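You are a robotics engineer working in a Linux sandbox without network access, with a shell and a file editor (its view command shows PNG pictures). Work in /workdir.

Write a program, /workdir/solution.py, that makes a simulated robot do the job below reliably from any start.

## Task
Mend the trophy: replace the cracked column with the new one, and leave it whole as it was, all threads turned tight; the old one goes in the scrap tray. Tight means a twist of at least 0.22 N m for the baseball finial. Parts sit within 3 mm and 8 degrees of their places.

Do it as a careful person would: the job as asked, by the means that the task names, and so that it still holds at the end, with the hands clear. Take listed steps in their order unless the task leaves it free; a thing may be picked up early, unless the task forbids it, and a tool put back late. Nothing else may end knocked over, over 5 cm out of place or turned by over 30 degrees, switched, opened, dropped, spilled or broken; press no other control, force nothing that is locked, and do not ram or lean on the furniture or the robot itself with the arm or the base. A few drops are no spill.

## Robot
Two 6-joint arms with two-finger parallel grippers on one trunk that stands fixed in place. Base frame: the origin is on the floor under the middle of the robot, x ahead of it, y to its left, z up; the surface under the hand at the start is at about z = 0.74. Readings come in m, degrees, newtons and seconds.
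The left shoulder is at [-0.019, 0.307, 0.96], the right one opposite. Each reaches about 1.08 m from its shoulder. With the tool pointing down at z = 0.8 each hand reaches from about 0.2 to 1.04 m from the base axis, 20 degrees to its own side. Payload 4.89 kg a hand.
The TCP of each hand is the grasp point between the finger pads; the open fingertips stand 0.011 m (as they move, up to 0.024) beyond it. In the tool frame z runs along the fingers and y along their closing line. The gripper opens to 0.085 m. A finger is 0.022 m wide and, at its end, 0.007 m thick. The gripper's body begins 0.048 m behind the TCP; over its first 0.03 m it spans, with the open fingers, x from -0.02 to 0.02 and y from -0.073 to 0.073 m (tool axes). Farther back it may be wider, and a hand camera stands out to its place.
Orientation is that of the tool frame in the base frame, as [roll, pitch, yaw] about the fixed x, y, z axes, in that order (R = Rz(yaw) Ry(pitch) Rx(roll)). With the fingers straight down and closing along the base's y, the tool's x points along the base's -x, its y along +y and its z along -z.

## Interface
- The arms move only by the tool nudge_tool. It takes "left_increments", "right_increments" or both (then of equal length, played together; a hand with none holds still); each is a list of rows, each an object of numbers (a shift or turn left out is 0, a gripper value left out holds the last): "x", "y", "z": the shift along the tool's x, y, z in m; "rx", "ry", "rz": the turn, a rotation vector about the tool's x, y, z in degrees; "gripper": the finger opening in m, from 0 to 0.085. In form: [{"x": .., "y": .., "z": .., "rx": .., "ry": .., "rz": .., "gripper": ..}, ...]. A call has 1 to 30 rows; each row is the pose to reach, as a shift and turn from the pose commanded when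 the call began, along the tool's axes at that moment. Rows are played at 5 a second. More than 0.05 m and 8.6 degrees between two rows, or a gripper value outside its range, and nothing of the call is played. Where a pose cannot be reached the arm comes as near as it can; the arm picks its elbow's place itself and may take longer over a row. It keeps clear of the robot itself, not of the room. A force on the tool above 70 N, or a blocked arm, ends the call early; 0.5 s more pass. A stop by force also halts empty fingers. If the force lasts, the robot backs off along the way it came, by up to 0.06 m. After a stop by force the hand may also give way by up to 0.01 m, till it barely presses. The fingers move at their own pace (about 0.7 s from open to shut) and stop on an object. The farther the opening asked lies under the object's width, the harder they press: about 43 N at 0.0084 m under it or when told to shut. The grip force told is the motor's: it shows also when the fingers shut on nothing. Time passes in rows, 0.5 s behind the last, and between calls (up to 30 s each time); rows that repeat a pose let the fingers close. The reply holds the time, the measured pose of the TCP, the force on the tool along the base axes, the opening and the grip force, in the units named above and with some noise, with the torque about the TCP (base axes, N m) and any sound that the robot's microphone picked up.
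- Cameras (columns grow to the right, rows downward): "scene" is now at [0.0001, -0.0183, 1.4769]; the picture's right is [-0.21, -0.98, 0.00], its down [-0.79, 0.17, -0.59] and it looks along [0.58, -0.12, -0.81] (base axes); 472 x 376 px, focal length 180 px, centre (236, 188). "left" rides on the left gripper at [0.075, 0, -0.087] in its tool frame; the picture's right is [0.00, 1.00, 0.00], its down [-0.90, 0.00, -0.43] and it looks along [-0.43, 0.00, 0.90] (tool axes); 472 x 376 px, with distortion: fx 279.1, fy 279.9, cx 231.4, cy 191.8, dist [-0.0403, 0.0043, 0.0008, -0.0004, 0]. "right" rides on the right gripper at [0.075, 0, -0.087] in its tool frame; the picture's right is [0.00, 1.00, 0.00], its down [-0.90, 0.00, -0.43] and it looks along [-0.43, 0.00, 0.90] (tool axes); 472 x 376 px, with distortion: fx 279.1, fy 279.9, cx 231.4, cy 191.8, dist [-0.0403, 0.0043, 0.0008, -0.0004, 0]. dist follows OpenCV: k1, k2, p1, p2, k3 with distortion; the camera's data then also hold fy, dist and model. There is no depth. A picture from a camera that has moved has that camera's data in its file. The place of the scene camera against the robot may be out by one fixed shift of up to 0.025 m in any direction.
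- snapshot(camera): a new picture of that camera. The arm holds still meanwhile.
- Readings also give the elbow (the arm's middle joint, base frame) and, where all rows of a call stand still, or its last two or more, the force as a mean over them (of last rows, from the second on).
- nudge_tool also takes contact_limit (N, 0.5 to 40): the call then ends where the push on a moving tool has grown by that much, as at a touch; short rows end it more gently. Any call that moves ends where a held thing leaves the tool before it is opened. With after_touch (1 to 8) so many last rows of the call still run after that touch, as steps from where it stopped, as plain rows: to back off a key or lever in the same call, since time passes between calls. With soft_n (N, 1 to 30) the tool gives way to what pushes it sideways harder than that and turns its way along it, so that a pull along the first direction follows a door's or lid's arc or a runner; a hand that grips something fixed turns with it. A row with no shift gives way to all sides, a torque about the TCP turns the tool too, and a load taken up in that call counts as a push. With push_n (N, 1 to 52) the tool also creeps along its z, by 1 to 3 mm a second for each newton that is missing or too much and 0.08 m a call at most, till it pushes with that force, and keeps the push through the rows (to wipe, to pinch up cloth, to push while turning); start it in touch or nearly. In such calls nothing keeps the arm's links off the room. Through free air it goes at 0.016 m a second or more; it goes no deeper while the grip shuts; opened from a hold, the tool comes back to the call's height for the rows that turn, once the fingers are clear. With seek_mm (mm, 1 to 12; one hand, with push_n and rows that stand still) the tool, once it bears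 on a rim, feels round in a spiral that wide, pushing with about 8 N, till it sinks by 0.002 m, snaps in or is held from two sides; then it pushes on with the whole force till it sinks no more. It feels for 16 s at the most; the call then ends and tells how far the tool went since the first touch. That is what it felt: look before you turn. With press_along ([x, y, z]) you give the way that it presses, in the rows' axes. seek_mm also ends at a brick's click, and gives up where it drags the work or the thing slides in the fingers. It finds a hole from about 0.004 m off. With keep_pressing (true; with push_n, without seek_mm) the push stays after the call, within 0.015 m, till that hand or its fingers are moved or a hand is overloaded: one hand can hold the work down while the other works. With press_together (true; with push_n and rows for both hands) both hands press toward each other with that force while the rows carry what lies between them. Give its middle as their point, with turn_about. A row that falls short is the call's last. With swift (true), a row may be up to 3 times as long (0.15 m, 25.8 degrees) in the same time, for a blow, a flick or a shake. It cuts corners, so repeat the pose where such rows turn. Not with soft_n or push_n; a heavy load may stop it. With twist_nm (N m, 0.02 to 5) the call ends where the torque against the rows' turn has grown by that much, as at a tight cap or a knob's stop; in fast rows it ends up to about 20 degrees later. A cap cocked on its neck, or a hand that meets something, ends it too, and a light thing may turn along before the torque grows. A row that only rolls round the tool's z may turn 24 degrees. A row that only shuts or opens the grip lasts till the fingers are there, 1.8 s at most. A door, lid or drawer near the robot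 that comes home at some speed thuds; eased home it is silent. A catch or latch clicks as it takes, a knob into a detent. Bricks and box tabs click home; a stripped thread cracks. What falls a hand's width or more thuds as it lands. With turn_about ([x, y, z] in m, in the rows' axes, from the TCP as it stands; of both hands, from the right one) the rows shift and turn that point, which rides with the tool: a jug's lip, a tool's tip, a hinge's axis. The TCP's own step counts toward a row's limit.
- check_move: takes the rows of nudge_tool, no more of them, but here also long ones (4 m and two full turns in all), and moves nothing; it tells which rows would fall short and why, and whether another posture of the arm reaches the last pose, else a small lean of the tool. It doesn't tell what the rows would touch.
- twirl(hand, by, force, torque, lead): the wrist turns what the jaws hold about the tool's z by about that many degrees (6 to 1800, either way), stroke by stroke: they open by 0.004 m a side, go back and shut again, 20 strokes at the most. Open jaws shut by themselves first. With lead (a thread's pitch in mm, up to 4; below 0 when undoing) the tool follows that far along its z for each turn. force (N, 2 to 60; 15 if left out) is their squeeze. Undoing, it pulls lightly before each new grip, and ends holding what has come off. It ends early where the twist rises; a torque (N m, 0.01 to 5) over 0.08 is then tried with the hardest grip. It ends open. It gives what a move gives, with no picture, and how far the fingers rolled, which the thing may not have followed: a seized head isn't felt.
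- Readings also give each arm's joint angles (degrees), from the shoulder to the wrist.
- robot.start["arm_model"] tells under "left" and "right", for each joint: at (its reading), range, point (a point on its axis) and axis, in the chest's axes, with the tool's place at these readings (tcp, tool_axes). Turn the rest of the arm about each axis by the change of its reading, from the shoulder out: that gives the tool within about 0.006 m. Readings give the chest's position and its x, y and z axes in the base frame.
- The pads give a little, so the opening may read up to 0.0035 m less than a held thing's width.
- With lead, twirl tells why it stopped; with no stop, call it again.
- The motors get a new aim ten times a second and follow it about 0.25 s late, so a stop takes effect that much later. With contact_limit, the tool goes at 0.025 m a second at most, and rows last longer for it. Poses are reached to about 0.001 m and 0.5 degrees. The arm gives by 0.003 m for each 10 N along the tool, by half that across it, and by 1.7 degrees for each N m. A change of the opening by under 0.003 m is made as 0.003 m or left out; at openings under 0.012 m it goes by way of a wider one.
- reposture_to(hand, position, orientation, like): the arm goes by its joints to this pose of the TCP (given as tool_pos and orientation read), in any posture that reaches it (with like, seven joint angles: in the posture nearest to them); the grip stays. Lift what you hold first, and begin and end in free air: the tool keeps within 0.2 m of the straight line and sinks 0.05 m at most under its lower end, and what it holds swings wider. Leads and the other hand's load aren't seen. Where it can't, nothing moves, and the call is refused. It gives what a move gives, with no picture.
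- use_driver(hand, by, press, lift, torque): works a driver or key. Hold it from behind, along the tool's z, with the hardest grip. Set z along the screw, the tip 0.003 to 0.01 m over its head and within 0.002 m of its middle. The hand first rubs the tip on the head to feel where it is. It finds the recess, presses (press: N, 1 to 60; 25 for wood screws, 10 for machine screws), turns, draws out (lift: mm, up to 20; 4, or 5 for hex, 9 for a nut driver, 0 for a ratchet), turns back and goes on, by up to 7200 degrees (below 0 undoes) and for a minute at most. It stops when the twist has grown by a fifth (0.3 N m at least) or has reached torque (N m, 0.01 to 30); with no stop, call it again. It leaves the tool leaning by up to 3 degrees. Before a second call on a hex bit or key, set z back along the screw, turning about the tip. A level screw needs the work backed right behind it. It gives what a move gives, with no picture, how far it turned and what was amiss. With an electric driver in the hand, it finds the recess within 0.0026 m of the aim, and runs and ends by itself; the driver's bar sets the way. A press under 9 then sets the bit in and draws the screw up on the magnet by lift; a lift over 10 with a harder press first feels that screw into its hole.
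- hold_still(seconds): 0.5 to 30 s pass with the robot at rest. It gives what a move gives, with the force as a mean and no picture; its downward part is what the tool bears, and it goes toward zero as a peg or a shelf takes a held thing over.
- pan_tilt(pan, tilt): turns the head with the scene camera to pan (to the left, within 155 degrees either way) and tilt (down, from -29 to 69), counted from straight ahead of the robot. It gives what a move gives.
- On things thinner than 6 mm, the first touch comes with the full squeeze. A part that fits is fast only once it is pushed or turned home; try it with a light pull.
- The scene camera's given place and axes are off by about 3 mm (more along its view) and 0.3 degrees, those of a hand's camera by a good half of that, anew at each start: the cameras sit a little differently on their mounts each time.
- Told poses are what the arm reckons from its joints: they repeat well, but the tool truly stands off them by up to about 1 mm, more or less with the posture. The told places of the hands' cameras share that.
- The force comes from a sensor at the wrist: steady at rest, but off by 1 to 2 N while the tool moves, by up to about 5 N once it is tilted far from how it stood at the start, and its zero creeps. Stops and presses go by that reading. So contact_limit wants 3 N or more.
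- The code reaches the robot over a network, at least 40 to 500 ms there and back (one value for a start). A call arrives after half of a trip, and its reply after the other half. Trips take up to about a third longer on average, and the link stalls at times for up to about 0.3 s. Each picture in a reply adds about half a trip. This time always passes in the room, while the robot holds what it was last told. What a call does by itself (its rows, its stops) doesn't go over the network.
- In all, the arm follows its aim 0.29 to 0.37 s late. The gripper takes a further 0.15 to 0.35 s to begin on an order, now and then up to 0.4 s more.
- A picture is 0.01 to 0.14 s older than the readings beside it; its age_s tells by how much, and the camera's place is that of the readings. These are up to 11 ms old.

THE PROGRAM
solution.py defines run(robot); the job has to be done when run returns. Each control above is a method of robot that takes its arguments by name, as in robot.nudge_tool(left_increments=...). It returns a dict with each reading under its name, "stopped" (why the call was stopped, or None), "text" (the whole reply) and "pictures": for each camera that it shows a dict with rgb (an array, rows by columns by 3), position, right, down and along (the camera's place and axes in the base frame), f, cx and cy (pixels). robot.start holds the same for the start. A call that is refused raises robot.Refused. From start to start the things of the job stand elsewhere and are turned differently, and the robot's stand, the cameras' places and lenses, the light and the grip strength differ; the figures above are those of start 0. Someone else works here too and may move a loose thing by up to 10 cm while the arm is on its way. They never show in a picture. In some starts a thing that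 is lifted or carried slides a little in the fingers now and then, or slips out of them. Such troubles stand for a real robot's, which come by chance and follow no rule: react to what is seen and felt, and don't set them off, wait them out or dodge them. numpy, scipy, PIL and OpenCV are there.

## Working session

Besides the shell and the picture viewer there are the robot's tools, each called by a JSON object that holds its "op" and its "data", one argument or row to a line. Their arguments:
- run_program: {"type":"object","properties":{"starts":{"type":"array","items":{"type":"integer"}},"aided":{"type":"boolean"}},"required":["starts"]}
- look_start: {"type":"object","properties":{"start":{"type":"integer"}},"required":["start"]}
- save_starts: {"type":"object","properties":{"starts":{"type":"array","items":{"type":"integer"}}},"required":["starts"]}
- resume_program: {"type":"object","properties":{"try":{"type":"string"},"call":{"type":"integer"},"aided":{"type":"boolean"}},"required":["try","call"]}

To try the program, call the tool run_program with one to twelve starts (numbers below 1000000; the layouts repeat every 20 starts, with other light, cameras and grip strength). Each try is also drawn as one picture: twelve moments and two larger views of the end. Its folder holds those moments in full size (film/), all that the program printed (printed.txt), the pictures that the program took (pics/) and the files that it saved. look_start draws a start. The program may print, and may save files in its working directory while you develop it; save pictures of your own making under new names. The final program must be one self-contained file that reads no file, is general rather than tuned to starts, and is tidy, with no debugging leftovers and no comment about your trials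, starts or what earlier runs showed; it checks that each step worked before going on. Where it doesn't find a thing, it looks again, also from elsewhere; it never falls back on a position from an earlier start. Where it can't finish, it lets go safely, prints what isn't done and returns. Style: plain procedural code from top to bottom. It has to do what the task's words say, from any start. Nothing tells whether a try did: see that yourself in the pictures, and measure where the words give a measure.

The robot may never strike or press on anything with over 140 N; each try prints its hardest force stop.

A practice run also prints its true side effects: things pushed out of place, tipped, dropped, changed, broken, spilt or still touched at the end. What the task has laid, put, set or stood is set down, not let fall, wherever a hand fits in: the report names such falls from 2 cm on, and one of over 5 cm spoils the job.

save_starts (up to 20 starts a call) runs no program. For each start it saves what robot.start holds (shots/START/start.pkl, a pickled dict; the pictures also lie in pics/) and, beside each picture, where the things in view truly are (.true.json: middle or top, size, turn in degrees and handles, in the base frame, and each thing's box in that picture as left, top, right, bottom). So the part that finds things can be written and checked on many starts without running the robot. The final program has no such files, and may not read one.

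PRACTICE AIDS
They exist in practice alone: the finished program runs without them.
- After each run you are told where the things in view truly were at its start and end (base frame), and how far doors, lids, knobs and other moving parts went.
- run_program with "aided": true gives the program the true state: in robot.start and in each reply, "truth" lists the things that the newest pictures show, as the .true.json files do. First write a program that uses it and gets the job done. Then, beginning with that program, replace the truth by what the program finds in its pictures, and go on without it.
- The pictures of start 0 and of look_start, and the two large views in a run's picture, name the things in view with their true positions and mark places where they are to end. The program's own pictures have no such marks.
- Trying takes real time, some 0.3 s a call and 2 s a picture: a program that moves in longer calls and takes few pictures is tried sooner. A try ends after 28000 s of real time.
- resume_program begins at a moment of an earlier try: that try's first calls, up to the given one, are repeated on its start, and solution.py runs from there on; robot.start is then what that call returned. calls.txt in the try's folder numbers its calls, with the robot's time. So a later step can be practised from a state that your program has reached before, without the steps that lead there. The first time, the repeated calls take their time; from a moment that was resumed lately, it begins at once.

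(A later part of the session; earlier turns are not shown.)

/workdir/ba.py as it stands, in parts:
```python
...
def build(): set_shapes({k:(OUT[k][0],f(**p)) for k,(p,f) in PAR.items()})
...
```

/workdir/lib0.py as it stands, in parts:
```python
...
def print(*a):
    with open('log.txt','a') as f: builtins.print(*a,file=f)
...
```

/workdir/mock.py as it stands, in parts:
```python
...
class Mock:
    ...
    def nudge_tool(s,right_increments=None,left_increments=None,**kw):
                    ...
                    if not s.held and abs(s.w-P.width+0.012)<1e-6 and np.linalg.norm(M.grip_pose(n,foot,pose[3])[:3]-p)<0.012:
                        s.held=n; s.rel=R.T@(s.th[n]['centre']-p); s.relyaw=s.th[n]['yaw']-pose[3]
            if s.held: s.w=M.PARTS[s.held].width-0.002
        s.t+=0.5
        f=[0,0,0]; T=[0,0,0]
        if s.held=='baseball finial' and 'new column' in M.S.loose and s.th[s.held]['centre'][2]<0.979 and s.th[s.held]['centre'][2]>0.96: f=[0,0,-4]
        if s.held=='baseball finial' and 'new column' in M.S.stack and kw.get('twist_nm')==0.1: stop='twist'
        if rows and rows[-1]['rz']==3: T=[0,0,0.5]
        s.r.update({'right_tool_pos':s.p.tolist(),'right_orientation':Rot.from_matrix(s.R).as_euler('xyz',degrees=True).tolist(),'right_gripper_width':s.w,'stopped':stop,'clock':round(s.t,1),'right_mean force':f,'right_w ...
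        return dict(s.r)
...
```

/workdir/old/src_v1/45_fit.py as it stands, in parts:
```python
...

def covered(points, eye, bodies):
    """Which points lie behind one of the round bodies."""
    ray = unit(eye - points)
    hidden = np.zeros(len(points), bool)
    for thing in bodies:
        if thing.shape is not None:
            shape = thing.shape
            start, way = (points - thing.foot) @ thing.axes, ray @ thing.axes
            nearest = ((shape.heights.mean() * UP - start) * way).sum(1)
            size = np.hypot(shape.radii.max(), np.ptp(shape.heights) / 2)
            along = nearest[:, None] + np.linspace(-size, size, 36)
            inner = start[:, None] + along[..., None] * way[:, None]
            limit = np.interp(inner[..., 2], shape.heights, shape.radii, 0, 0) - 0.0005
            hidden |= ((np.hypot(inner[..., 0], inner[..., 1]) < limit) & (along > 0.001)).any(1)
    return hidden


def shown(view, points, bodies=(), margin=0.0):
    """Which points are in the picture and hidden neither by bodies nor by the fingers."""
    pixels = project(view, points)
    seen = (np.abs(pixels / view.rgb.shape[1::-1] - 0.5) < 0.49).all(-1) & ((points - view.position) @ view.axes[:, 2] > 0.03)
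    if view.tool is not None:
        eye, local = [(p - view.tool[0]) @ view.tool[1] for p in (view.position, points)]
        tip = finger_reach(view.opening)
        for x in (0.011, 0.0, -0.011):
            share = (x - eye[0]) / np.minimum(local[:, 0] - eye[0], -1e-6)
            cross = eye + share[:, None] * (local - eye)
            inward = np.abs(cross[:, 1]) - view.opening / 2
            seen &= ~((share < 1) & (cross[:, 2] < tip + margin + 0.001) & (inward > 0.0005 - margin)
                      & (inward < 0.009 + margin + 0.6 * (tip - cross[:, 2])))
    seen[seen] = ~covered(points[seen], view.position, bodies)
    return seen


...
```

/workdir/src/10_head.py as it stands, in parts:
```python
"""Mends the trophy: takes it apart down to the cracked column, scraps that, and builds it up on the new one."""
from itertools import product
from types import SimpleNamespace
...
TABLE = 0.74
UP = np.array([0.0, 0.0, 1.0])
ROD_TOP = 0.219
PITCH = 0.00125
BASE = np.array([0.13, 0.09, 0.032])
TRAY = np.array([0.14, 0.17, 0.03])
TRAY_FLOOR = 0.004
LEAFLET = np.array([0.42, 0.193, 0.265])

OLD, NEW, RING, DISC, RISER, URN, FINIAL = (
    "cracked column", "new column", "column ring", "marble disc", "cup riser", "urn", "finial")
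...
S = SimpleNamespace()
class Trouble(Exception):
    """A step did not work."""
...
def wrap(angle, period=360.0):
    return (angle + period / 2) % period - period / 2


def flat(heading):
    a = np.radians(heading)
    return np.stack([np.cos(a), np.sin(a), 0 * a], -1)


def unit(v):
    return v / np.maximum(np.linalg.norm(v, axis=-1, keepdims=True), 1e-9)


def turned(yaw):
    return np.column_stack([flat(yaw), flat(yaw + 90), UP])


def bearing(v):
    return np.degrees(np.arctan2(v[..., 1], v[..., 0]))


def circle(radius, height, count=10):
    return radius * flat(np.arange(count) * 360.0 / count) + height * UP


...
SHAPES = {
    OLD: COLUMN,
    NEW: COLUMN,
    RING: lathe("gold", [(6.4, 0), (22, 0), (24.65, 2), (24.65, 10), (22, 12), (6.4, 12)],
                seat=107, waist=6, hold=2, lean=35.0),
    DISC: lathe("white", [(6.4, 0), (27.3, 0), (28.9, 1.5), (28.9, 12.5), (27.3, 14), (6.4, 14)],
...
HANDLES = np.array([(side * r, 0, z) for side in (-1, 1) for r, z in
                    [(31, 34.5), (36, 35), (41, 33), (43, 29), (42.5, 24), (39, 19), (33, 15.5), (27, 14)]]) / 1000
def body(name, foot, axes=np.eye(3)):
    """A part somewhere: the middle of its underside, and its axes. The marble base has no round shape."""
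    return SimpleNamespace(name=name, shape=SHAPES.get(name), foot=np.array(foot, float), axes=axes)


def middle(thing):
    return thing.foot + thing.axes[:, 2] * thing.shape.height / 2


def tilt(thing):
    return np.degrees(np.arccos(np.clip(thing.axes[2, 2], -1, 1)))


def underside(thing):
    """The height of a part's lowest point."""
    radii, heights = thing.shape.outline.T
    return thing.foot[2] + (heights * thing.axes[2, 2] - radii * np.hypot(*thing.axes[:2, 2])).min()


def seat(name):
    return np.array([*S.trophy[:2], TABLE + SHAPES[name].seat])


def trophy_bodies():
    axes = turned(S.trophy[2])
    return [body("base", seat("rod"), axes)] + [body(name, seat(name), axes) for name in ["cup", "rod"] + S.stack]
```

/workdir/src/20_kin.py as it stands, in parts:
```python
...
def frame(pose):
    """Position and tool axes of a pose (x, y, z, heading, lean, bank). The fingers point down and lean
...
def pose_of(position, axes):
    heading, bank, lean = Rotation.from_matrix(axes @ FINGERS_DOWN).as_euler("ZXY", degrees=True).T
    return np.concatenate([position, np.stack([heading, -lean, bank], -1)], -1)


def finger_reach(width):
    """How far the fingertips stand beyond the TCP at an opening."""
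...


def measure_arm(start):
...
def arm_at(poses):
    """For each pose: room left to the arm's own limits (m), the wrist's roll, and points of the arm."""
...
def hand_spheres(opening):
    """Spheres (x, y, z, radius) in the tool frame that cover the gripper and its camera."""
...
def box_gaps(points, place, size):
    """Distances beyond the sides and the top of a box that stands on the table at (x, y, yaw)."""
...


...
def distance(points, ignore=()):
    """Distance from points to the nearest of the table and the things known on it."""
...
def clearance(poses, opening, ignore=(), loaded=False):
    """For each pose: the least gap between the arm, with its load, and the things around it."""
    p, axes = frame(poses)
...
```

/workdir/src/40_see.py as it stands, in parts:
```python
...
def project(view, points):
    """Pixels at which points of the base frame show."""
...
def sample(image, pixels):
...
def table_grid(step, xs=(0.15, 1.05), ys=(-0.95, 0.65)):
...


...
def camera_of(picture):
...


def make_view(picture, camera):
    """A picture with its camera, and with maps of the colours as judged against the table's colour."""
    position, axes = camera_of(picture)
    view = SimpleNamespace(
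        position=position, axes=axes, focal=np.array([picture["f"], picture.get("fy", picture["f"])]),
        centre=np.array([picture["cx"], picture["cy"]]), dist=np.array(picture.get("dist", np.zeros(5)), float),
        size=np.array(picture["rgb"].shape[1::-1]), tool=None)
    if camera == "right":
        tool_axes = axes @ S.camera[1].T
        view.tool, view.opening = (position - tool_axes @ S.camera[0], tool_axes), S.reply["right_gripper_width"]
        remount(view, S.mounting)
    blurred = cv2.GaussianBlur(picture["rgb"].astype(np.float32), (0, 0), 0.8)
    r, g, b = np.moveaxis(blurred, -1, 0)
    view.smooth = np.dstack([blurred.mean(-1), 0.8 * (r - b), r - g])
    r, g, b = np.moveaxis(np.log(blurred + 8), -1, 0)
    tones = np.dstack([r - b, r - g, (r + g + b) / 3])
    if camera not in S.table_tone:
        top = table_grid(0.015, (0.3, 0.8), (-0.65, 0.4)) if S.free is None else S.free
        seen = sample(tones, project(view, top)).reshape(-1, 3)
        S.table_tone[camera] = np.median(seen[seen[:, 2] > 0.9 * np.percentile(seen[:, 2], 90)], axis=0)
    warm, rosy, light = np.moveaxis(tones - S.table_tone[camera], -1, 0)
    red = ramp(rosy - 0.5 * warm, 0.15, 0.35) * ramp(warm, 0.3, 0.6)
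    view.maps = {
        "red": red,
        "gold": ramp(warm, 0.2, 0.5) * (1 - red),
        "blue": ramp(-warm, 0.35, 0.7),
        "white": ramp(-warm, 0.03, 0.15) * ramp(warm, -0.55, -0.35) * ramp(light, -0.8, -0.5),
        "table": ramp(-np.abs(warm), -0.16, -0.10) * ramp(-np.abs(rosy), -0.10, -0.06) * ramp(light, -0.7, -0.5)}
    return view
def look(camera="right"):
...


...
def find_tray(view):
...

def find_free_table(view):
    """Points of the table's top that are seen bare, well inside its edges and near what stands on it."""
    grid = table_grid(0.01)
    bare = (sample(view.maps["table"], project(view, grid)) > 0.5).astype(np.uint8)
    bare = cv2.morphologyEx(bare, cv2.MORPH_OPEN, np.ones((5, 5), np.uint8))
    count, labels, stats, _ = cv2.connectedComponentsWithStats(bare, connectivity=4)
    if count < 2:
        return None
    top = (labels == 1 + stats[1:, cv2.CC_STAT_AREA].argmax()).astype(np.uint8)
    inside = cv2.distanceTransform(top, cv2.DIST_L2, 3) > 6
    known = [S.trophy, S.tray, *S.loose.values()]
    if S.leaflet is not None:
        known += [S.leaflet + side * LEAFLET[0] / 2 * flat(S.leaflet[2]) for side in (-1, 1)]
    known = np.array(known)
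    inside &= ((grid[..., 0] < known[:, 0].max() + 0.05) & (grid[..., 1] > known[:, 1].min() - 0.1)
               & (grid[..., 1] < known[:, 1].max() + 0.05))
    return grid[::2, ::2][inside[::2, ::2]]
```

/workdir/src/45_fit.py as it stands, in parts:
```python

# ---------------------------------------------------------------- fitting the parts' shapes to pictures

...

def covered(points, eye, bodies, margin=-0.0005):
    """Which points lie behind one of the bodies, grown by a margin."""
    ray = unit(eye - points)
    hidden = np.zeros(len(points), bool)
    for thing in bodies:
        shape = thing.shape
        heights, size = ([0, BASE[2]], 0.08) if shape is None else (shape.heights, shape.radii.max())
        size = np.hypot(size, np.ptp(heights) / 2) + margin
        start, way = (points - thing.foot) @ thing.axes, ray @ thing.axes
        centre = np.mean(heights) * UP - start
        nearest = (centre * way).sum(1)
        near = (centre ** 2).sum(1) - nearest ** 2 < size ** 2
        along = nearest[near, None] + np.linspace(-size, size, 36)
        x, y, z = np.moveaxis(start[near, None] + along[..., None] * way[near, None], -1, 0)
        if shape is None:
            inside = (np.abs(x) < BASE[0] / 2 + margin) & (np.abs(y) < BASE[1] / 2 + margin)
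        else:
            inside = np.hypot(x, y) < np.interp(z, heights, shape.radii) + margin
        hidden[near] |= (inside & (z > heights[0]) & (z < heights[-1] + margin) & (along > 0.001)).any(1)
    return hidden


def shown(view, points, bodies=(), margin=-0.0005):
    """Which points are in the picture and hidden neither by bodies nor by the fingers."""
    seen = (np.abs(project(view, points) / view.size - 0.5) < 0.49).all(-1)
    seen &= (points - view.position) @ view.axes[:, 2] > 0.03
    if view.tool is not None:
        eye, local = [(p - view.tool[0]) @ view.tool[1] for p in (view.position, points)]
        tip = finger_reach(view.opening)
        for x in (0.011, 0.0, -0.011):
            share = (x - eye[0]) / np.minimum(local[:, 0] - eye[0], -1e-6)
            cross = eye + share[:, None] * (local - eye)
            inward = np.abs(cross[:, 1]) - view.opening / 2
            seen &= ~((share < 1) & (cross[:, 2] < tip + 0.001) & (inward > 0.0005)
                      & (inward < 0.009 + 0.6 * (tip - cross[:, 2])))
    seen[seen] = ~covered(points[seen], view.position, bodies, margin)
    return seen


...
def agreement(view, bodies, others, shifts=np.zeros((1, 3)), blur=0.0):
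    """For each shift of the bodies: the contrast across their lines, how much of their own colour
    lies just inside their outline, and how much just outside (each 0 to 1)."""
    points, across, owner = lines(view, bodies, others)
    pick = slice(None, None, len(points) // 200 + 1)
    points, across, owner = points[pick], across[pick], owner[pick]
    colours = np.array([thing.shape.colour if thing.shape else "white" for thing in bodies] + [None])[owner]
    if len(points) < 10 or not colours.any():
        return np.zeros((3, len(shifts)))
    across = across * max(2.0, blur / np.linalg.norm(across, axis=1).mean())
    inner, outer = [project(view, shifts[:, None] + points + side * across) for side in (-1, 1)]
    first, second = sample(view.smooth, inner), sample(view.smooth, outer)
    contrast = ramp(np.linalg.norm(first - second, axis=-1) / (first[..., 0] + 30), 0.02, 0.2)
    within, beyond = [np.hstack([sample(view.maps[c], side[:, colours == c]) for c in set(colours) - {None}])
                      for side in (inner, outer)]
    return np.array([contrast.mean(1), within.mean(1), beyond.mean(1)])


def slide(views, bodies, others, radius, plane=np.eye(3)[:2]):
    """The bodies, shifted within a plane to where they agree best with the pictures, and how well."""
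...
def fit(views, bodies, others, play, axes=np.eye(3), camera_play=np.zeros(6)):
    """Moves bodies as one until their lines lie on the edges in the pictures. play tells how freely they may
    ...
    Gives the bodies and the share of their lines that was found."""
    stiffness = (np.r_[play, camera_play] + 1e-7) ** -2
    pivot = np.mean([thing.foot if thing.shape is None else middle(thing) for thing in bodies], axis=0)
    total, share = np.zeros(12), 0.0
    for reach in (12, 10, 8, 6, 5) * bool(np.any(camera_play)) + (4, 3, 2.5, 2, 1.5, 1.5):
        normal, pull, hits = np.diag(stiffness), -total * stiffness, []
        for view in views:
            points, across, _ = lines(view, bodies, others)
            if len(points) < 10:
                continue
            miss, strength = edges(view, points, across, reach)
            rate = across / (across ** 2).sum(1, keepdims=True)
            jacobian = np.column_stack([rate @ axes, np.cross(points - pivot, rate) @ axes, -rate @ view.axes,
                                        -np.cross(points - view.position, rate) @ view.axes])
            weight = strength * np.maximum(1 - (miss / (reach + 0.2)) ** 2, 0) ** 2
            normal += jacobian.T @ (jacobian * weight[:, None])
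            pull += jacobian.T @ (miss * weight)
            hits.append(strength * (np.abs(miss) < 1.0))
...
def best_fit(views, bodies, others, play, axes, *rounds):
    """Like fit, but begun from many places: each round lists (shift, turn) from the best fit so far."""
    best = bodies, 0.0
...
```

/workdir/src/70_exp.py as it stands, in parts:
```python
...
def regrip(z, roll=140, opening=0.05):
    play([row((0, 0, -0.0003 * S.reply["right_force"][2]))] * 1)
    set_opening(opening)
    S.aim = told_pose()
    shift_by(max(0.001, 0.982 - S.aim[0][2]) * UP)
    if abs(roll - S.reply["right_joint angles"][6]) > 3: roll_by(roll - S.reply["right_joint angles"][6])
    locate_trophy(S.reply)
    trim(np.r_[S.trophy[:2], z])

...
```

```bash
cd /workdir; python3 - <<'E'
s=open('/workdir/src/40_see.py').read()
s=s.replace('''        seen = sample(tones, project(view, top)).reshape(-1, 3)
        S.table_tone[camera] = np.median(seen[seen[:, 2] > 0.9 * np.percentile(seen[:, 2], 90)], axis=0)''','''        seen = sample(tones, project(view, top)).reshape(-1, 3)
        seen = seen[seen[:, 2] > 0] if seen.any() else tones.reshape(-1, 3)
        S.table_tone[camera] = np.median(seen[seen[:, 2] > np.percentile(seen[:, 2], 80) - 0.5], axis=0)''')
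s=s[:s.index('def find_free_table')]+'''def find_table(view):
    """Notes the table's top, and its bare points near the work with their distance from its edge."""
    grid = table_grid(0.01)
    bare = (sample(view.maps["table"], project(view, grid)) > 0.5).astype(np.uint8)
    bare = cv2.morphologyEx(bare, cv2.MORPH_OPEN, np.ones((5, 5), np.uint8))
    count, labels, stats, _ = cv2.connectedComponentsWithStats(bare, connectivity=4)
    if count < 2:
        return False
    bare = (labels == 1 + stats[1:, cv2.CC_STAT_AREA].argmax()).astype(np.uint8)
    top = cv2.fillConvexPoly(np.zeros_like(bare), cv2.convexHull(cv2.findNonZero(bare)), 1)
    ends = [S.leaflet + side * LEAFLET[0] / 2 * flat(S.leaflet[2]) for side in (-1, 1) if S.leaflet is not None]
    known = np.array([S.trophy, S.tray] + ends)
    x, y = grid[..., 0], grid[..., 1]
    free = (cv2.distanceTransform(bare, cv2.DIST_L2, 3) > 6) & (x < known[:, 0].max() + 0.05)
    free &= (y > min(known[:, 1].min() - 0.1, S.trophy[1] - 0.22)) & (y < known[:, 1].max() + 0.05)
    free[1::2] = free[:, 1::2] = False
    if free.sum() < 60:
        return False
    S.top, S.free, S.inland = grid[top > 0], grid[free], 0.01 * cv2.distanceTransform(top, cv2.DIST_L2, 3)[free]
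    return True
'''
open('/workdir/src/40_see.py','w').write(s)
s=open('/workdir/src/10_head.py').read()
s=s.replace('''    return np.array([*S.trophy[:2], TABLE + SHAPES[name].seat])''','''    return np.array([*S.trophy[:2], TABLE + SHAPES[name].seat + S.unscrewed * (name == FINIAL)])''')
s=s.replace('PITCH = 0.00125\n','PITCH, THREAD = 0.00125, 0.008\n')
open('/workdir/src/10_head.py','w').write(s)
s=open('/workdir/src/45_fit.py').read()
s=s.replace('''def covered(points, eye, bodies, margin=-0.0005):
    """Which points lie behind one of the bodies, grown by a margin."""
    ray = unit(eye - points)
    hidden = np.zeros(len(points), bool)
    for thing in bodies:
        shape = thing.shape
        heights, size = ([0, BASE[2]], 0.08) if shape is None else (shape.heights, shape.radii.max())
        size = np.hypot(size, np.ptp(heights) / 2) + margin
        start, way = (points - thing.foot) @ thing.axes, ray @ thing.axes
        centre = np.mean(heights) * UP - start
        nearest = (centre * way).sum(1)
        near = (centre ** 2).sum(1) - nearest ** 2 < size ** 2
        along = nearest[near, None] + np.linspace(-size, size, 36)
        x, y, z = np.moveaxis(start[near, None] + along[..., None] * way[near, None], -1, 0)
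        if shape is None:
            inside = (np.abs(x) < BASE[0] / 2 + margin) & (np.abs(y) < BASE[1] / 2 + margin)
        else:
            inside = np.hypot(x, y) < np.interp(z, heights, shape.radii) + margin
        hidden[near] |= (inside & (z > heights[0]) & (z < heights[-1] + margin) & (along > 0.001)).any(1)
    return hidden
''','''def covered(points, eye, bodies):
    """Which points lie behind one of the bodies."""
    ray = unit(eye - points)
    hidden = np.zeros(len(points), bool)
    for thing in bodies:
        shape = thing.shape
        heights, radius = ([0, BASE[2]], 0.08) if shape is None else (shape.heights, shape.width / 2)
        size = np.hypot(radius, np.ptp(heights) / 2)
        start, way = (points - thing.foot) @ thing.axes, ray @ thing.axes
        centre = np.mean(heights) * UP - start
        nearest = (centre * way).sum(1)
        near = (centre ** 2).sum(1) - nearest ** 2 < size ** 2
        along = nearest[near, None] + np.linspace(-size, size, 36)
        x, y, z = np.moveaxis(start[near, None] + along[..., None] * way[near, None], -1, 0)
        if shape is None:
            depth = np.minimum(BASE[0] / 2 - np.abs(x), BASE[1] / 2 - np.abs(y))
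        else:
            depth = np.interp(z, heights, shape.radii) - np.hypot(x, y)
        hidden[near] |= ((depth > 0.0005) & (z > heights[0]) & (z < heights[-1]) & (along > 0.001)).any(1)
    return hidden
''').replace('def shown(view, points, bodies=(), margin=-0.0005):','def shown(view, points, bodies):').replace('covered(points[seen], view.position, bodies, margin)','covered(points[seen], view.position, bodies)')
s=s.replace('''            if len(points) < 10:
                continue''','''            if len(points) < 40:
                continue''').replace('if len(points) < 10 or not colours.any():','if len(points) < 40 or not colours.any():')
open('/workdir/src/45_fit.py','w').write(s)
E
cat > src/50_find.py <<'E'


# ---------------------------------------------------------------- telling where the parts are

def in_hand(position, axes):
    """The held part in the base frame, with the tool at a pose."""
    return body(S.held.name, position + axes @ S.held.foot, axes @ S.held.axes)


def note_grip(thing, position, axes):
    """Notes how a part lies in the hand."""
    S.held = body(thing.name, axes.T @ (thing.foot - position), axes.T @ thing.axes)
    if thing.shape.two_faced and S.held.axes[2, 2] > 0:
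        S.held = flipped(S.held)


def flipped(thing):
    return body(thing.name, thing.foot + thing.shape.height * thing.axes[:, 2], thing.axes * [-1, 1, -1])


def others_than(view, bodies):
    """The known things that may hide some bodies in a picture."""
    known = trophy_bodies() + list(S.loose.values()) + ([in_hand(*view.tool)] if S.held else [])
    return [thing for thing in known if thing.name not in [own.name for own in bodies]]


def likeness(views, bodies, others):
    return np.mean([[1, 1, -1] @ agreement(view, bodies, others)[:, 0] for view in views])


def note_trophy(bodies):
    yaw = S.trophy[2] + wrap(bearing(bodies[0].axes[:, 0]) - S.trophy[2], 180)
    S.trophy = np.array([*bodies[0].foot[:2], yaw])


def see_trophy(view):
    """Whether the trophy shows near its known place, which is then corrected."""
    bodies = trophy_bodies()
    others = others_than(view, bodies)
    bodies, share = fit([view], slide([view], bodies, others, 0.009)[0], others, [0.002, 0.002, 0, 0, 0, 0.005])
    LOG("see_trophy", (bodies[0].foot[:2] - S.trophy[:2]) * 1000, share, likeness([view], bodies, others))
    if share < 0.52 or likeness([view], bodies, others) < 0.7:
        return False
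    note_trophy(bodies)
    return True


def with_handles(views, thing, others):
    """The urn, turned about its axis to where its handles show; any other part as it is."""
    if thing.name != URN:
        return thing
    yaws = np.arange(-90.0, 90.0)
    axes = thing.axes @ np.array([turned(yaw) for yaw in yaws])
    along = np.vstack([np.gradient(half, axis=0) for half in np.split(HANDLES, 2)])
    points, along = [np.einsum("yij,kj->yki", axes, v).reshape(-1, 3) for v in (HANDLES, along)]
    points += thing.foot
    scores = -0.002 * np.abs(yaws)
    for view in views:
        across = 0.0045 * unit(np.cross(along, points - view.position))
        on, left, right = [sample(view.maps["gold"], project(view, points + side * across)) for side in (0, 1, -1)]
        score = (on - (left + right) / 2) * shown(view, points, [thing, *others])
        scores += np.convolve(score.reshape(len(yaws), -1).sum(1), np.ones(3) / 3, "same")
    LOG("handles", yaws[scores.argmax()], scores.max())
    return body(URN, thing.foot, axes[scores.argmax()]) if scores.max() > 0.8 else thing


def see_part(view, thing):
    """The part as it shows near where it is thought to lie, or None."""
    others = others_than(view, [thing])
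    play = [0.003, 0.003, 0, 0, 0, 0] if tilt(thing) < 1 else [0.003, 0.003, 0.0002, 0.002, 0.002, 0.05]
    bodies, share = max((fit([view], start, others, play) for start in ([thing], slide([view], [thing], others, 0.015)[0])),
                        key=lambda result: result[1])
    LOG("see_part", thing.name, (bodies[0].foot - thing.foot) * 1000, share, likeness([view], bodies, others))
    if share < 0.45 or likeness([view], bodies, others) < 0.55:
        return None
    return with_handles([view], bodies[0], others)


def see_held(view):
    """Whether the held part shows in the fingers. Notes how it lies there, for it may have slid."""
    thing, axes = in_hand(*view.tool), view.tool[1]
    ray, hinge = unit(middle(thing) - view.position), axes[:, 1]
    down = np.cross(ray, hinge)
    near = [(a * ray + b * down, turn * hinge) for a in (-0.004, 0, 0.004) for b in (-0.001, 0.001) for turn in (-0.05, 0, 0.05)]
    for shifts, turns in ((np.linspace(-0.008, 0.008, 9), (-0.12, 0, 0.12)),
                          (np.linspace(-0.02, 0.02, 15), np.linspace(-1.8, 1.8, 21))):
        wide = [(shift * down, turn * hinge) for shift in shifts for turn in turns]
        bodies, share = best_fit([view], [thing], [], [0.003, 0.0003, 0.003, 0.01, 0.03, 0], axes, wide, near, near)
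        LOG("see_held", thing.name, (middle(bodies[0]) - middle(thing)) @ axes * 1000, np.degrees(np.cross(thing.axes[:, 2], bodies[0].axes[:, 2]) @ axes), share)
        if share > (0.5 if thing.name == DISC else 0.62):
            note_grip(with_handles([view], bodies[0], []), *view.tool)
            return True
    return False


def on_rod(view, name):
    """Whether a part shows on the rod, on top of the others. Notes the finial's height."""
    below = [thing for thing in trophy_bodies() if thing.name != name]
    if abs(max(thing.foot[2] + thing.shape.height for thing in below[1:] if thing.name != "rod")
           - TABLE - SHAPES[name].seat) > 0.001:
        return False
    start, loose = np.array([*S.trophy[:2], TABLE + SHAPES[name].seat]), name == FINIAL
    jumps = [(np.array([x, y, z]), (0, 0, 0)) for x, y in product((-0.002, 0, 0.002), repeat=2)
             for z in np.linspace(0, THREAD, 4 if loose else 1)]
    bodies, share = best_fit([view], [body(name, start)], below, [0.0003, 0.0003, 0.003 * loose, 0, 0, 0], np.eye(3), jumps)
    LOG("on_rod", name, (bodies[0].foot - start) * 1000, share, likeness([view], bodies, below))
    if share < 0.6 or likeness([view], bodies, below) < 0.8:
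        return False
    if loose:
        S.unscrewed = np.clip(bodies[0].foot[2] - start[2], 0, THREAD)
    return True


def patches(view, name):
    """Places where a picture shows a part's colour that no known thing accounts for, the likeliest first."""
    shape, step = SHAPES[name], 0.004
    grid = table_grid(step)
    colour = sample(view.maps[shape.colour], project(view, grid)) > 0.4
    points = grid[colour]
    rays = (view.position - points) / (view.position[2] - TABLE)
    hidden = ~shown(view, points, [])
    for height in np.arange(0.0, min(0.28, view.position[2] - TABLE), 0.012):
        hidden[~hidden] = distance((points + height * rays)[~hidden], ("table", name)) < (0.006 if view.tool else 0.025)
    colour[colour] = ~hidden
    colour = cv2.morphologyEx(colour.astype(np.uint8), cv2.MORPH_CLOSE, np.ones((3, 3), np.uint8))
    colour = cv2.morphologyEx(colour, cv2.MORPH_OPEN, np.ones((3, 3), np.uint8))
    _, _, stats, centres = cv2.connectedComponentsWithStats(colour)
    size = stats[1:, cv2.CC_STAT_AREA] * step ** 2 / (shape.width * max(shape.width, shape.height))
    spots = grid[0, 0] + step * np.column_stack([centres[1:, ::-1], 0 * size])
    spots += (view.position - spots) / (view.position[2] - TABLE) * min(shape.height, shape.width) / 2
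    keep = (size > 0.12) & (size < 4) & (np.linalg.norm(spots[:, None, :2] - S.top[:, :2], axis=-1).min(1) < 0.02)
    return spots[keep][np.argsort(np.abs(np.log(size[keep])))]


def identify(views, name, spot):
    """The part as it lies near a spot in some pictures, any way up, or None."""
    shape, guesses = SHAPES[name], []
    others = others_than(views[0], [body(name, spot)])
    near_base = max(box_gaps(spot, S.trophy, BASE)[:2]) < 0.015
    for floor, tip in product((0, BASE[2])[:1 + near_base], range(0, 91 if shape.two_faced else 181, 15)):
        for yaw in np.linspace(0, 360, int(20 * np.sin(np.radians(tip))) + 1, endpoint=False):
            thing = body(name, np.zeros(3), turned(yaw) @ Rotation.from_euler("y", tip, degrees=True).as_matrix())
            thing.foot += [*(spot - middle(thing))[:2], TABLE + floor - underside(thing)]
            guesses.append(slide(views, [thing], others, 0.02))
    guesses.sort(key=lambda guess: -guess[1])
    play = [0.003, 0.003, 0.003, 0.1, 0.1, 0.1]
    fits = [fit(views, fit(views, bodies, others, play)[0], others, play) for bodies, _ in guesses[:16]]
    bodies, share = max(fits, key=lambda result: result[1] + 0.3 * likeness(views, result[0], others))
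    jumps = [(sign * 0.002 * axis, (0, 0, 0)) for sign in (-1, 1) for axis in np.eye(3)]
    jumps += [(np.zeros(3), 0.1 * flat(yaw)) for yaw in range(0, 360, 45)]
    (thing,), share = best_fit(views, bodies, others, play, np.eye(3), [(0, (0, 0, 0))] + jumps, jumps)
    LOG("identify", name, middle(thing), tilt(thing), underside(thing), share, likeness(views, [thing], others))
    if share < 0.55 or likeness(views, [thing], others) < 0.75 or underside(thing) < TABLE - 0.006:
        return None
    if shape.two_faced and tilt(thing) > 90:
        thing = flipped(thing)
    if tilt(thing) < 6 and abs(thing.foot[2] - TABLE) < 0.003:
        thing = body(name, [*middle(thing)[:2], TABLE])
    return with_handles(views, thing, others)
E
cat > src/30_move.py <<'E'


# ---------------------------------------------------------------- moving

def told_pose(hand="right"):
    turn = Rotation.from_euler("xyz", S.reply[hand + "_orientation"], degrees=True)
    return np.array(S.reply[hand + "_tool_pos"], float), turn.as_matrix()


def wrist_roll():
    return S.reply["right_joint angles"][6]


def row(shift=(0, 0, 0), turn=(0, 0, 0), opening=None):
    values = dict(zip(("x", "y", "z", "rx", "ry", "rz"), map(float, [*shift, *turn])))
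    if opening is not None:
        values["gripper"] = float(opening)
    return values


def play(rows, **options):
    """Plays rows with the right hand, keeps track of its commanded pose and notices a part that has
    slipped out. Gives the stop, if any."""
    position, axes = S.aim
    try:
        S.reply = S.robot.nudge_tool(right_increments=rows, **options)
    except S.robot.Refused as refusal:
        raise Trouble(f"a move was refused ({refusal})")
    shift = axes @ [rows[-1][k] for k in ("x", "y", "z")]
    turn = Rotation.from_rotvec([rows[-1][k] for k in ("rx", "ry", "rz")], degrees=True)
    told, told_axes = told_pose()
    if not S.reply["stopped"]:
        S.aim = position + shift, axes @ turn.as_matrix()
    elif turn.magnitude() < 1e-3 and np.linalg.norm(np.cross(told - position, unit(shift))) < 0.002:
        S.aim = position + unit(shift) * ((told - position) @ unit(shift)), axes
    else:
        S.aim = told, told_axes
    LOG_PLAY(rows, options)
    if S.held and S.reply["right_gripper_width"] < S.grip_width - 0.007:
        name, S.held = S.held.name, None
        raise Trouble(f"the {name} slipped out of the fingers")
    return S.reply["stopped"]


def follow(poses, opening=None, **options):
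    """Goes through poses, one a row."""
    for first in range(0, len(poses), 30):
        position, axes = S.aim
        rows = [row(axes.T @ (p - position), Rotation.from_matrix(axes.T @ a).as_rotvec(degrees=True), opening)
                for p, a in zip(*frame(poses[first:first + 30]))]
        if play(rows, **options):
            return S.reply["stopped"]
    return None


def shift_by(shift, step=0.02, **options):
    """A straight move along the base's axes."""
    local = S.aim[1].T @ shift
    count = int(np.clip(np.ceil(np.linalg.norm(local) / step), 1, 30))
    return play([row(local * (i + 1) / count) for i in range(count)], **options)


def feel(shift, limit, slack=0.001):
    """A straight move that ends where the hand meets something. Gives the length of the way left."""
    way, goal, left = unit(shift), told_pose()[0] + shift, np.linalg.norm(shift)
    for _ in range(8):
        stopped = shift_by(left * way, 0.004, contact_limit=limit)
        before, left = left, (goal - told_pose()[0]) @ way
        if not stopped or left < slack or left > before - 0.001:
            break
    return left


def roll_by(angle, sink=0.0, step=23.5, **options):
    count = int(np.ceil(abs(angle) / step))
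    return play([row((0, 0, sink * (i + 1) / count), (0, 0, angle * (i + 1) / count)) for i in range(count)], **options)


def trim(position):
    """Takes out what the arm missed of a position."""
    miss = position - told_pose()[0]
    if np.linalg.norm(miss) > 0.0005:
        shift_by(miss, 0.01)


def close_to(width):
    """Shuts the fingers on something of a known width; tells whether it is there."""
    play([row(opening=width - 0.012)] * 2)
    S.grip_width = S.reply["right_gripper_width"]
    return abs(S.grip_width - width + 0.002) < 0.005


def open_to(opening):
    S.held = None
    play([row(opening=opening)])


def leg(a, b):
    """Poses from a to b, in steps that fit a row. A load is carried slowly."""
    level, upright = (0.015, 0.03) if S.held else (0.045, 0.045)
    count = np.ceil(max(np.linalg.norm((b - a)[:3] / [level, level, upright]),
                        np.linalg.norm((b - a)[3:]) * (1 + max(abs(a[5]), abs(b[5])) / 100) / 8, 1e-6))
    return a + np.outer(np.arange(1, count + 1) / count, b - a)


def route(goal, opening):
    """The best clear way to a pose: the quickest, and with a load also the lowest."""
    here, goal, loaded = pose_of(*S.aim), np.array(goal, float), bool(S.held)
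    rolls, swings = arm_at(np.array([here, goal]))[1], bearing(np.array([here, goal])[:, :3] - S.arm.base)
    turn = swings[1] - swings[0] - rolls[1] + rolls[0]
    goal[3] = here[3] + turn + wrap(goal[3] - here[3] - turn)  # the way round that the wrist allows
    aside = flat(bearing(goal - here) + 90)
    outward = flat(bearing((here + goal)[:3] / 2 - S.arm.base))
    paths = [leg(here, goal)]
    for rise, share, bulge in product((0, 0.04, 0.08, 0.14, 0.2, 0.26, 0.34, 0.42), (0, 0.25, 0.5, 0.75, 1),
                                      (0 * aside, 0.11 * aside, -0.11 * aside, 0.17 * outward)):
        first, second = np.maximum([here[2], goal[2]], min(here[2], goal[2]) + rise)
        between = here + share * (goal - here) + np.r_[bulge, 0, 0, 0]
        corners = [here] + [np.r_[p[:2], z, p[3:]] for p, z in
                            ((here, first), (between, first), (between, second), (goal, second), (goal, goal[2]))]
        legs = [leg(a, b) for a, b in zip(corners, corners[1:]) if np.abs(b - a).max() > 1e-6] or paths[:1]
        if max(first, second) < 1.32:
            paths.append(np.vstack([np.vstack([poses, poses[-1:]]) for poses in legs])[:-1])
    paths.sort(key=lambda path: (1 + 20 * loaded * (path[:, 2] - TABLE)).sum())
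    ends = clearance(np.array([here, goal]), opening, loaded=loaded) - 0.002
    best, least = None, np.inf
    for path in paths:
        room, roll, _ = arm_at(path)
        gone, left = [np.linalg.norm(path[:, :3] - end[:3], axis=1) for end in (here, goal)]
        wanted = np.minimum(0.03, np.minimum(ends[0] + 0.2 * gone, ends[1] + 0.2 * left))
        lack = max((wanted - clearance(path, opening, loaded=loaded)).max(), -0.012 - room.min(), 0)
        lack += (np.abs(np.diff(roll)) > 90).any()
        if lack < least - 0.002:
            best, least = path, lack
        if least < 0.002:
            break
    LOG("route", len(best), least)
    return best


def travel(goal, opening=None):
    """Goes to a pose through free air."""
    if follow(route(goal, max(opening or 0, S.reply["right_gripper_width"])), opening):
        raise Trouble(f"the arm was stopped on its way ({S.reply['stopped']})")
    told, told_axes = told_pose()
    drift = Rotation.from_matrix(S.aim[1].T @ told_axes).as_rotvec()
    S.aim = S.aim[0] + 0.4 * (told - S.aim[0]), S.aim[1] @ Rotation.from_rotvec(0.4 * drift).as_matrix()


def shifted(poses, shift):
    return np.concatenate([poses[..., :3] + shift, poses[..., 3:]], -1)


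def upright_pose(position, roll):
    """The pose with the fingers straight down and the wrist at a given roll."""
    return np.r_[position, arm_at(np.r_[position, 0, 0, 0])[1] - roll, 0, 0]


def choose(poses, ways, opening, ignore=(), cost=0.0):
    """Which of some poses is the best to reach, each coming from a step along its way, and at what cost."""
    paths = np.array([shifted(poses, share * ways) for share in np.linspace(0, 1, 4)])
    room, roll, _ = arm_at(paths)
    room, roll = room.min(0), roll[0]
    gap = clearance(paths, opening, ("table", *ignore)).min(0)
    cost = (cost + 3000 * np.maximum(0.04 - gap, 0) + 30000 * np.maximum(0.01 - gap, 0)
            + 1000 * np.maximum(0.03 - room, 0) + 1e5 * np.maximum(-room, 0) + 0.1 * np.abs(roll)
            + 0.1 * np.abs(roll - wrist_roll()) + UNFIT * ((gap < 0.0005) | (room < -0.01) | (np.abs(roll) > 168)))
    return cost.argmin(), cost.min()
E
cat > src/55_grip.py <<'E'


# ---------------------------------------------------------------- choosing grips and places

def grid_of(*values):
    return np.array(list(product(*values)), float).T


def poses_at(point, heading, lean=0.0, bank=0.0):
    return np.stack(np.broadcast_arrays(*point, heading, lean, bank), -1).astype(float)


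def usual_grips(thing):
    """Poses in which the hand holds an upright part by its rim, and what speaks against each."""
    shape = thing.shape
    headings = bearing(thing.axes[:, 0]) + np.arange(0.0, 360.0, 180 if thing.name == URN else 10)
    a, tip = np.radians(shape.lean), finger_reach(shape.width - 0.003)
    below = tip * np.cos(a) + 0.011 * np.sin(a)
    ahead = tip * np.sin(a) - 0.011 * np.cos(a) + 0.003 if shape.lean else 0.0
    poses = shifted(poses_at(thing.foot, headings, shape.lean), (shape.hold + below) * UP - ahead * flat(headings))
    return poses, np.zeros(len(poses))


def other_grips(thing, lengthwise):
    """The same for a part that lies in any way: grips across its axis, by which it can be stood up,
    or along its axis, by which it can only be moved."""
    shape = thing.shape
    around, lean, depth, aside = grid_of(range(0, 360, 12), [0] if lengthwise else range(-180, 180, 10),
                                         (0.005, 0.011, 0.018), (-0.005, 0, 0.005))
    axes = thing.axes @ frame(poses_at(np.zeros(3), around, lean, 90.0 * lengthwise))[1]
    width, height = (shape.height, shape.height / 2) if lengthwise else (shape.width, shape.waist)
    position = (thing.foot + height * thing.axes[:, 2] + aside[:, None] * axes[..., 0]
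                - (finger_reach(width - 0.003) - depth)[:, None] * axes[..., 2])
    keep = axes[:, 2, 2] < -0.3
    poses, lean, depth, aside = pose_of(position[keep], axes[keep]), lean[keep], depth[keep], aside[keep]
    lean = wrap(lean, 180 if shape.two_faced else 360)
    stood = np.clip(lean, *LEANS)
    sine, cosine = np.sin(np.radians(stood)), np.cos(np.radians(stood))
    corner = height - depth * cosine - 0.011 * np.abs(sine) - aside * sine
    cost = (400 + 1500 * lengthwise + 10 * np.abs(lean - stood) + 6000 * np.maximum(0.001 - corner, 0)
            + 4000 * (0.018 - depth + np.abs(aside)) + np.abs(poses[:, 5]) + 0.01 * poses[:, 4] ** 2)
    return poses, cost


def fits_round(poses, thing, width, opening):
    """Which grips keep the hand off the table, and the fingers off the urn's handles."""
    position, axes = frame(poses)
    spheres = np.vstack([hand_spheres(width), hand_spheres(opening)])
    fine = (position[:, 2:] + axes[:, 2] @ spheres[:, :3].T - spheres[:, 3]).min(1) > TABLE + 0.0015
    if thing.name == URN:
        x, y, z = np.einsum("pki,pij->jpk", thing.foot + HANDLES @ thing.axes.T - position[:, None], axes)
        fine &= ~((np.abs(x) < 0.0155) & (np.abs(y) > width / 2 - 0.006) & (z < finger_reach(width) + 0.004)).any(1)
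    return fine


def plan_grip(thing):
    """The best grip on a loose part: its pose, the part's width in it, the opening to come with,
    and whether it is the usual one."""
    shape, plans = thing.shape, []
    kinds = [(usual_grips(thing), shape.width, True)] * bool(tilt(thing) < 4)
    kinds += [(other_grips(thing, False), shape.width, False), (other_grips(thing, True), shape.height, False)]
    for (poses, cost), width, usual in kinds:
        for spare, extra in ((0.026, 0), (0.01, 60)):
            opening = min(width + spare, 0.085)
            fine = np.flatnonzero(fits_round(poses, thing, width, opening))
            fine = fine[np.argsort(cost[fine])[:400]]
            if len(fine):
                best, total = choose(poses[fine], -APPROACH * frame(poses[fine])[1][..., 2], opening, [thing.name], cost[fine])
                plans.append((total + extra, poses[fine[best]], width, opening, usual))
        if plans and min(plan[0] for plan in plans) < 400:
            break
    cost, *plan = min(plans, key=lambda plan: plan[0], default=[UNFIT])
    LOG("plan_grip", thing.name, cost, *plan)
    if cost >= UNFIT:
        raise Trouble(f"the fingers cannot get at the {thing.name}")
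    return plan


def carry_poses(point, headings):
    """Poses that have the held part as upright as the hand can hold it, with its underside at a point."""
    x, y, z = S.held.axes[:, 2]
    lean, bank = np.clip(np.degrees(np.arctan2(-x, -z)), *LEANS), np.degrees(np.arcsin(np.clip(y, -1, 1)))
    lean, bank = (lean, bank) if abs(bank) < 45 else (0.0, 0.0)
    thing = in_hand(*frame([0, 0, 0, 0, lean, bank]))
    ahead, left, _ = middle(thing)
    return shifted(poses_at(point, headings, lean, bank),
                   -ahead * flat(headings) - left * flat(headings + 90) - underside(thing) * UP)


def wide():
    return min(S.grip_width + 0.028, 0.085)


def placing(spot):
    """The best heading for setting the held part down at a spot, and its cost."""
    headings = np.arange(0.0, 360.0, 10.0)
    poses = carry_poses(spot, headings)
    best, cost = choose(poses, -APPROACH * frame(poses)[1][..., 2], wide())
    return headings[best], cost


def parking_place():
    """A free spot for the held part: near the trophy, easy to reach and well away from the table's edge."""
    gap = distance(S.free + 0.01 * UP, ["table"])
    reach = np.linalg.norm((S.free - S.arm.base)[:, :2], axis=1)
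    cost = (np.linalg.norm(S.free[:, :2] - S.trophy[:2], axis=1) + 5 * np.maximum(0.11 - gap, 0)
            + 2 * np.maximum(np.abs(reach - 0.56) - 0.1, 0) + 2 * np.maximum(0.16 - S.inland, 0) + 10 * (gap < 0.06))
    best = min(np.argsort(cost)[:25], key=lambda i: 500 * cost[i] + placing(S.free[i])[1])
    if gap[best] < 0.06 or placing(S.free[best])[1] >= UNFIT:
        raise Trouble(f"there is no free place on the table for the {S.held.name}")
    return S.free[best]


def viewpoint(spot, distances, anew=False):
    """A pose from which the hand's camera has a clear sight of a spot; anew, from another side than now."""
    heading, lean, far = grid_of(range(0, 360, 20), (-20, 0, 20), distances)
    poses = poses_at(spot, heading, lean)
    axes = frame(poses)[1]
    poses = shifted(poses, -far[:, None] * axes[..., 2])
    sight = spot + np.linspace(0.05, 1, 16)[:, None, None] * (poses[:, :3] + axes @ S.camera[0] - spot)
    cost = 600 * far + 0.7 * np.abs(lean - (20 if min(distances) < 0.2 else 0))
    cost += 2000 * np.maximum(0.025 - distance(sight, ["table"]), 0).sum(0)
    cost += 3 * anew * np.maximum(100 - np.abs(wrap(heading - pose_of(*S.aim)[3])), 0)
    best, cost = choose(poses, np.zeros(3), 0.085, cost=cost)
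    return poses[best] if cost < UNFIT else None
E
sed -i 's/^LEAFLET = np.array(\[0.42, 0.193, 0.265\])/&\nLEANS = (-65.0, 45.0)  # how far the hand can lean near the table\nAPPROACH = 0.08\nUNFIT = 1e5  # the cost of a pose that cannot be used/' src/10_head.py
cat > src/60_job.py <<'E'


# ---------------------------------------------------------------- looking around

def look_at(spot, distances=(0.34,), anew=False):
    """A picture of a spot by the empty hand's camera, or from where the hand is if it cannot get there."""
    pose = viewpoint(np.array(spot, float), distances, anew)
    if pose is not None:
        travel(pose, 0.085)
    return look()


def overviews(spot):
    """Pictures of the table from more and more places, beginning at a spot."""
    for x, y in [spot[:2], spot[:2], (0.45, -0.42), (0.45, 0.1), (0.66, -0.3), (0.66, 0.1), (0.35, -0.15)]:
        yield look_at([x, y, TABLE], (0.36, 0.42), anew=True)
        yield look("scene")


def survey():
    """Finds the leaflet, the tray, the trophy and the free table with the head's camera."""
    position, axes = told_pose("left")
    shift = axes.T @ (np.array([0.40, 0.50, 1.20]) - position)
    count = int(np.ceil(np.linalg.norm(shift) / 0.045))
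    S.reply = S.robot.nudge_tool(left_increments=[row(shift * (i + 1) / count) for i in range(count)])
    view = make_view(S.robot.start["pictures"]["scene"], "scene")
    for y, pan in ((-0.55, -12), (-0.6, 5), (0.1, -25), (-0.55, -12), (None, None)):
        for name, find in (("leaflet", find_leaflet), ("tray", find_tray), ("trophy", find_trophy)):
            if getattr(S, name) is None:
                setattr(S, name, find(view))
        found = S.tray is not None and S.trophy is not None and find_table(view)
        LOG("survey", S.leaflet, S.tray, S.trophy, found)
        if y is None or found and S.leaflet is not None:
            break
        travel(upright_pose([0.42, y, 1.22], 0))
        S.robot.pan_tilt(pan=pan, tilt=52)
        view = look("scene")
    if not found:
        raise Trouble("the trophy, the tray and room to work in were not all found")
    make_view(S.robot.start["pictures"]["right"], "right")


def locate_trophy():
    """Measures the trophy's place from above, and with it how the hand's camera is mounted. Gives a picture."""
    loose = list(S.loose.values())
    for view in overviews(S.trophy):
        results = []
        for radius in (0.04, 0.13) * bool(view.tool):
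            bodies = trophy_bodies()
            for share in (1, 0.25, 0.08):
                bodies, score = slide([view], bodies, loose, share * radius)
            results.append((score, bodies))
        score, bodies = max(results, key=lambda result: result[0], default=(0, None))
        LOG("locate", score)
        if score < 0.7:
            continue
        note_trophy(bodies)
        views, mounting = [view], S.mounting
        for height, roll in ((0.29, -110), (0.29, 25), (0.28, 160)):
            travel(upright_pose(seat("rod") + height * UP, roll), 0.085)
            views.append(look())
        for _ in range(3):
            base, *round_parts = trophy_bodies()
            yaws = S.trophy[2] + np.arange(-90, 90, 3.0)
            yaw = max(yaws, key=lambda yaw: likeness(views, [body("base", base.foot, turned(yaw))], round_parts))
            S.trophy[2] = yaw
            bodies, share = fit(views, trophy_bodies(), loose, [0.005, 0.005, 0, 0, 0, 0.05],
                                camera_play=[0.002] * 3 + [0.0007] * 3)
            note_trophy(bodies)
            LOG("calibrate", S.trophy, share, S.mounting * 1000)
            if share > 0.68:
                break
        if share > 0.55:
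            return views[-1]
        S.mounting = mounting
    raise Trouble("the trophy was not found")


def locate_tray():
    for view in overviews(S.tray):
        place = find_tray(view)
        if place is not None:
            S.tray = place
            LOG("tray", place)
            return
    raise Trouble("the scrap tray was not found")


def inspect(name, spot):
    """Looks at a spot from two sides. Tells whether the part lies there, and notes how."""
    views = [look_at(spot, (0.11, 0.16, 0.22, 0.3))]
    nearby = [patch for patch in patches(views[0], name) if np.linalg.norm(patch - spot) < 0.05]
    spot = nearby[0] if nearby else spot
    views.append(look_at(spot, (0.11, 0.16, 0.22, 0.3), anew=True))
    thing = identify(views, name, spot)
    if thing is not None:
        S.loose[name] = thing
    return thing is not None


def search(name, spot, views=()):
    """Finds a part whose place is not known."""
    tried = []
    on_base = [seat("cup") + side * 0.045 * flat(S.trophy[2]) + 0.045 * UP for side in (-1, 1)]
    for number, view in enumerate(chain(views, overviews(spot))):
        for patch in [*patches(view, name)[:3], *on_base * (number == 3)]:
            if all(np.linalg.norm(patch - other) > 0.025 for other in tried):
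                tried.append(patch)
                if inspect(name, patch):
                    return
    raise Trouble(f"the {name} was not found")


# ---------------------------------------------------------------- handling the parts

def over_rod():
    return seat("rod") + (ROD_TOP + 0.016) * UP


def check_trophy():
    view = look()
    if not see_trophy(view):
        raise Trouble("the trophy is not as it was expected")
    return view


def grasp(thing, width):
    if not close_to(width):
        raise Trouble(f"the fingers missed the {thing.name}")
    note_grip(thing, *told_pose())


def set_down(spot):
    """Sets the held part down on the table or in the tray, as upright as the grip allows."""
    heading, name = placing(spot)[0], S.held.name
    travel(carry_poses(spot + 0.04 * UP, heading))
    view = look()
    see_held(view)
    if spot[2] > TABLE:
        around = spot + circle(0.04, 0, 24)
        around = around[shown(view, around, [in_hand(*view.tool)])]
        if (sample(view.maps["red"], project(view, around)) < 0.3).sum() > len(around) / 4:
            raise Trouble("the scrap tray is not below the hand")
    follow(leg(pose_of(*S.aim), nearest_turn(carry_poses(spot + 0.02 * UP, heading))))
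    if feel(-0.026 * UP, 4, slack=0.009) > 0.02:
        raise Trouble(f"something is in the way of the {name}")
    thing = in_hand(*told_pose())
    open_to(wide())
    shift_by(-APPROACH * S.aim[1][:, 2])
    thing = see_part(look(), body(name, [*middle(thing)[:2], spot[2]], turned(bearing(thing.axes[:, 0]))))
    if thing is None:
        shift_by(0.06 * UP)
        search(name, spot, [look_at(spot, (0.2, 0.3))])
    else:
        S.loose[name] = thing


def nearest_turn(pose):
    heading = pose_of(*S.aim)[3]
    return np.r_[pose[:3], heading + wrap(pose[3] - heading), pose[4:]]


def check_loose(name):
    """Looks for a loose part where it was. Gives how far it is from there."""
    before = S.loose.pop(name)
    thing = see_part(look(), before)
    if thing is None:
        raise Trouble(f"the {name} is not where it was")
    S.loose[name] = thing
    twist = Rotation.from_matrix(before.axes.T @ thing.axes).magnitude()
    return middle(thing) - middle(before), np.degrees(twist)


def fetch(name):
    """Takes up a loose part, upright and in the usual grip. One that lies otherwise is first stood up."""
    for _ in range(8):
        pose, width, opening, usual = plan_grip(S.loose[name])
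        way = APPROACH * frame(pose)[1][:, 2]
        travel(shifted(pose, -way), opening)
        moved, twist = check_loose(name)
        if np.linalg.norm(moved) > 0.008 or twist > 5:
            continue
        pose = shifted(pose, moved)
        trim(pose[:3] - way)
        shift_by(0.4 * way)
        left = feel(pose[:3] - told_pose()[0], 6)
        moved, _ = check_loose(name)
        if left > 0.004 or np.linalg.norm(moved) > 0.005:
            shift_by(-way)
            continue
        trim(pose[:3])
        grasp(S.loose.pop(name), width)
        shift_by(0.04 * UP, 0.01)
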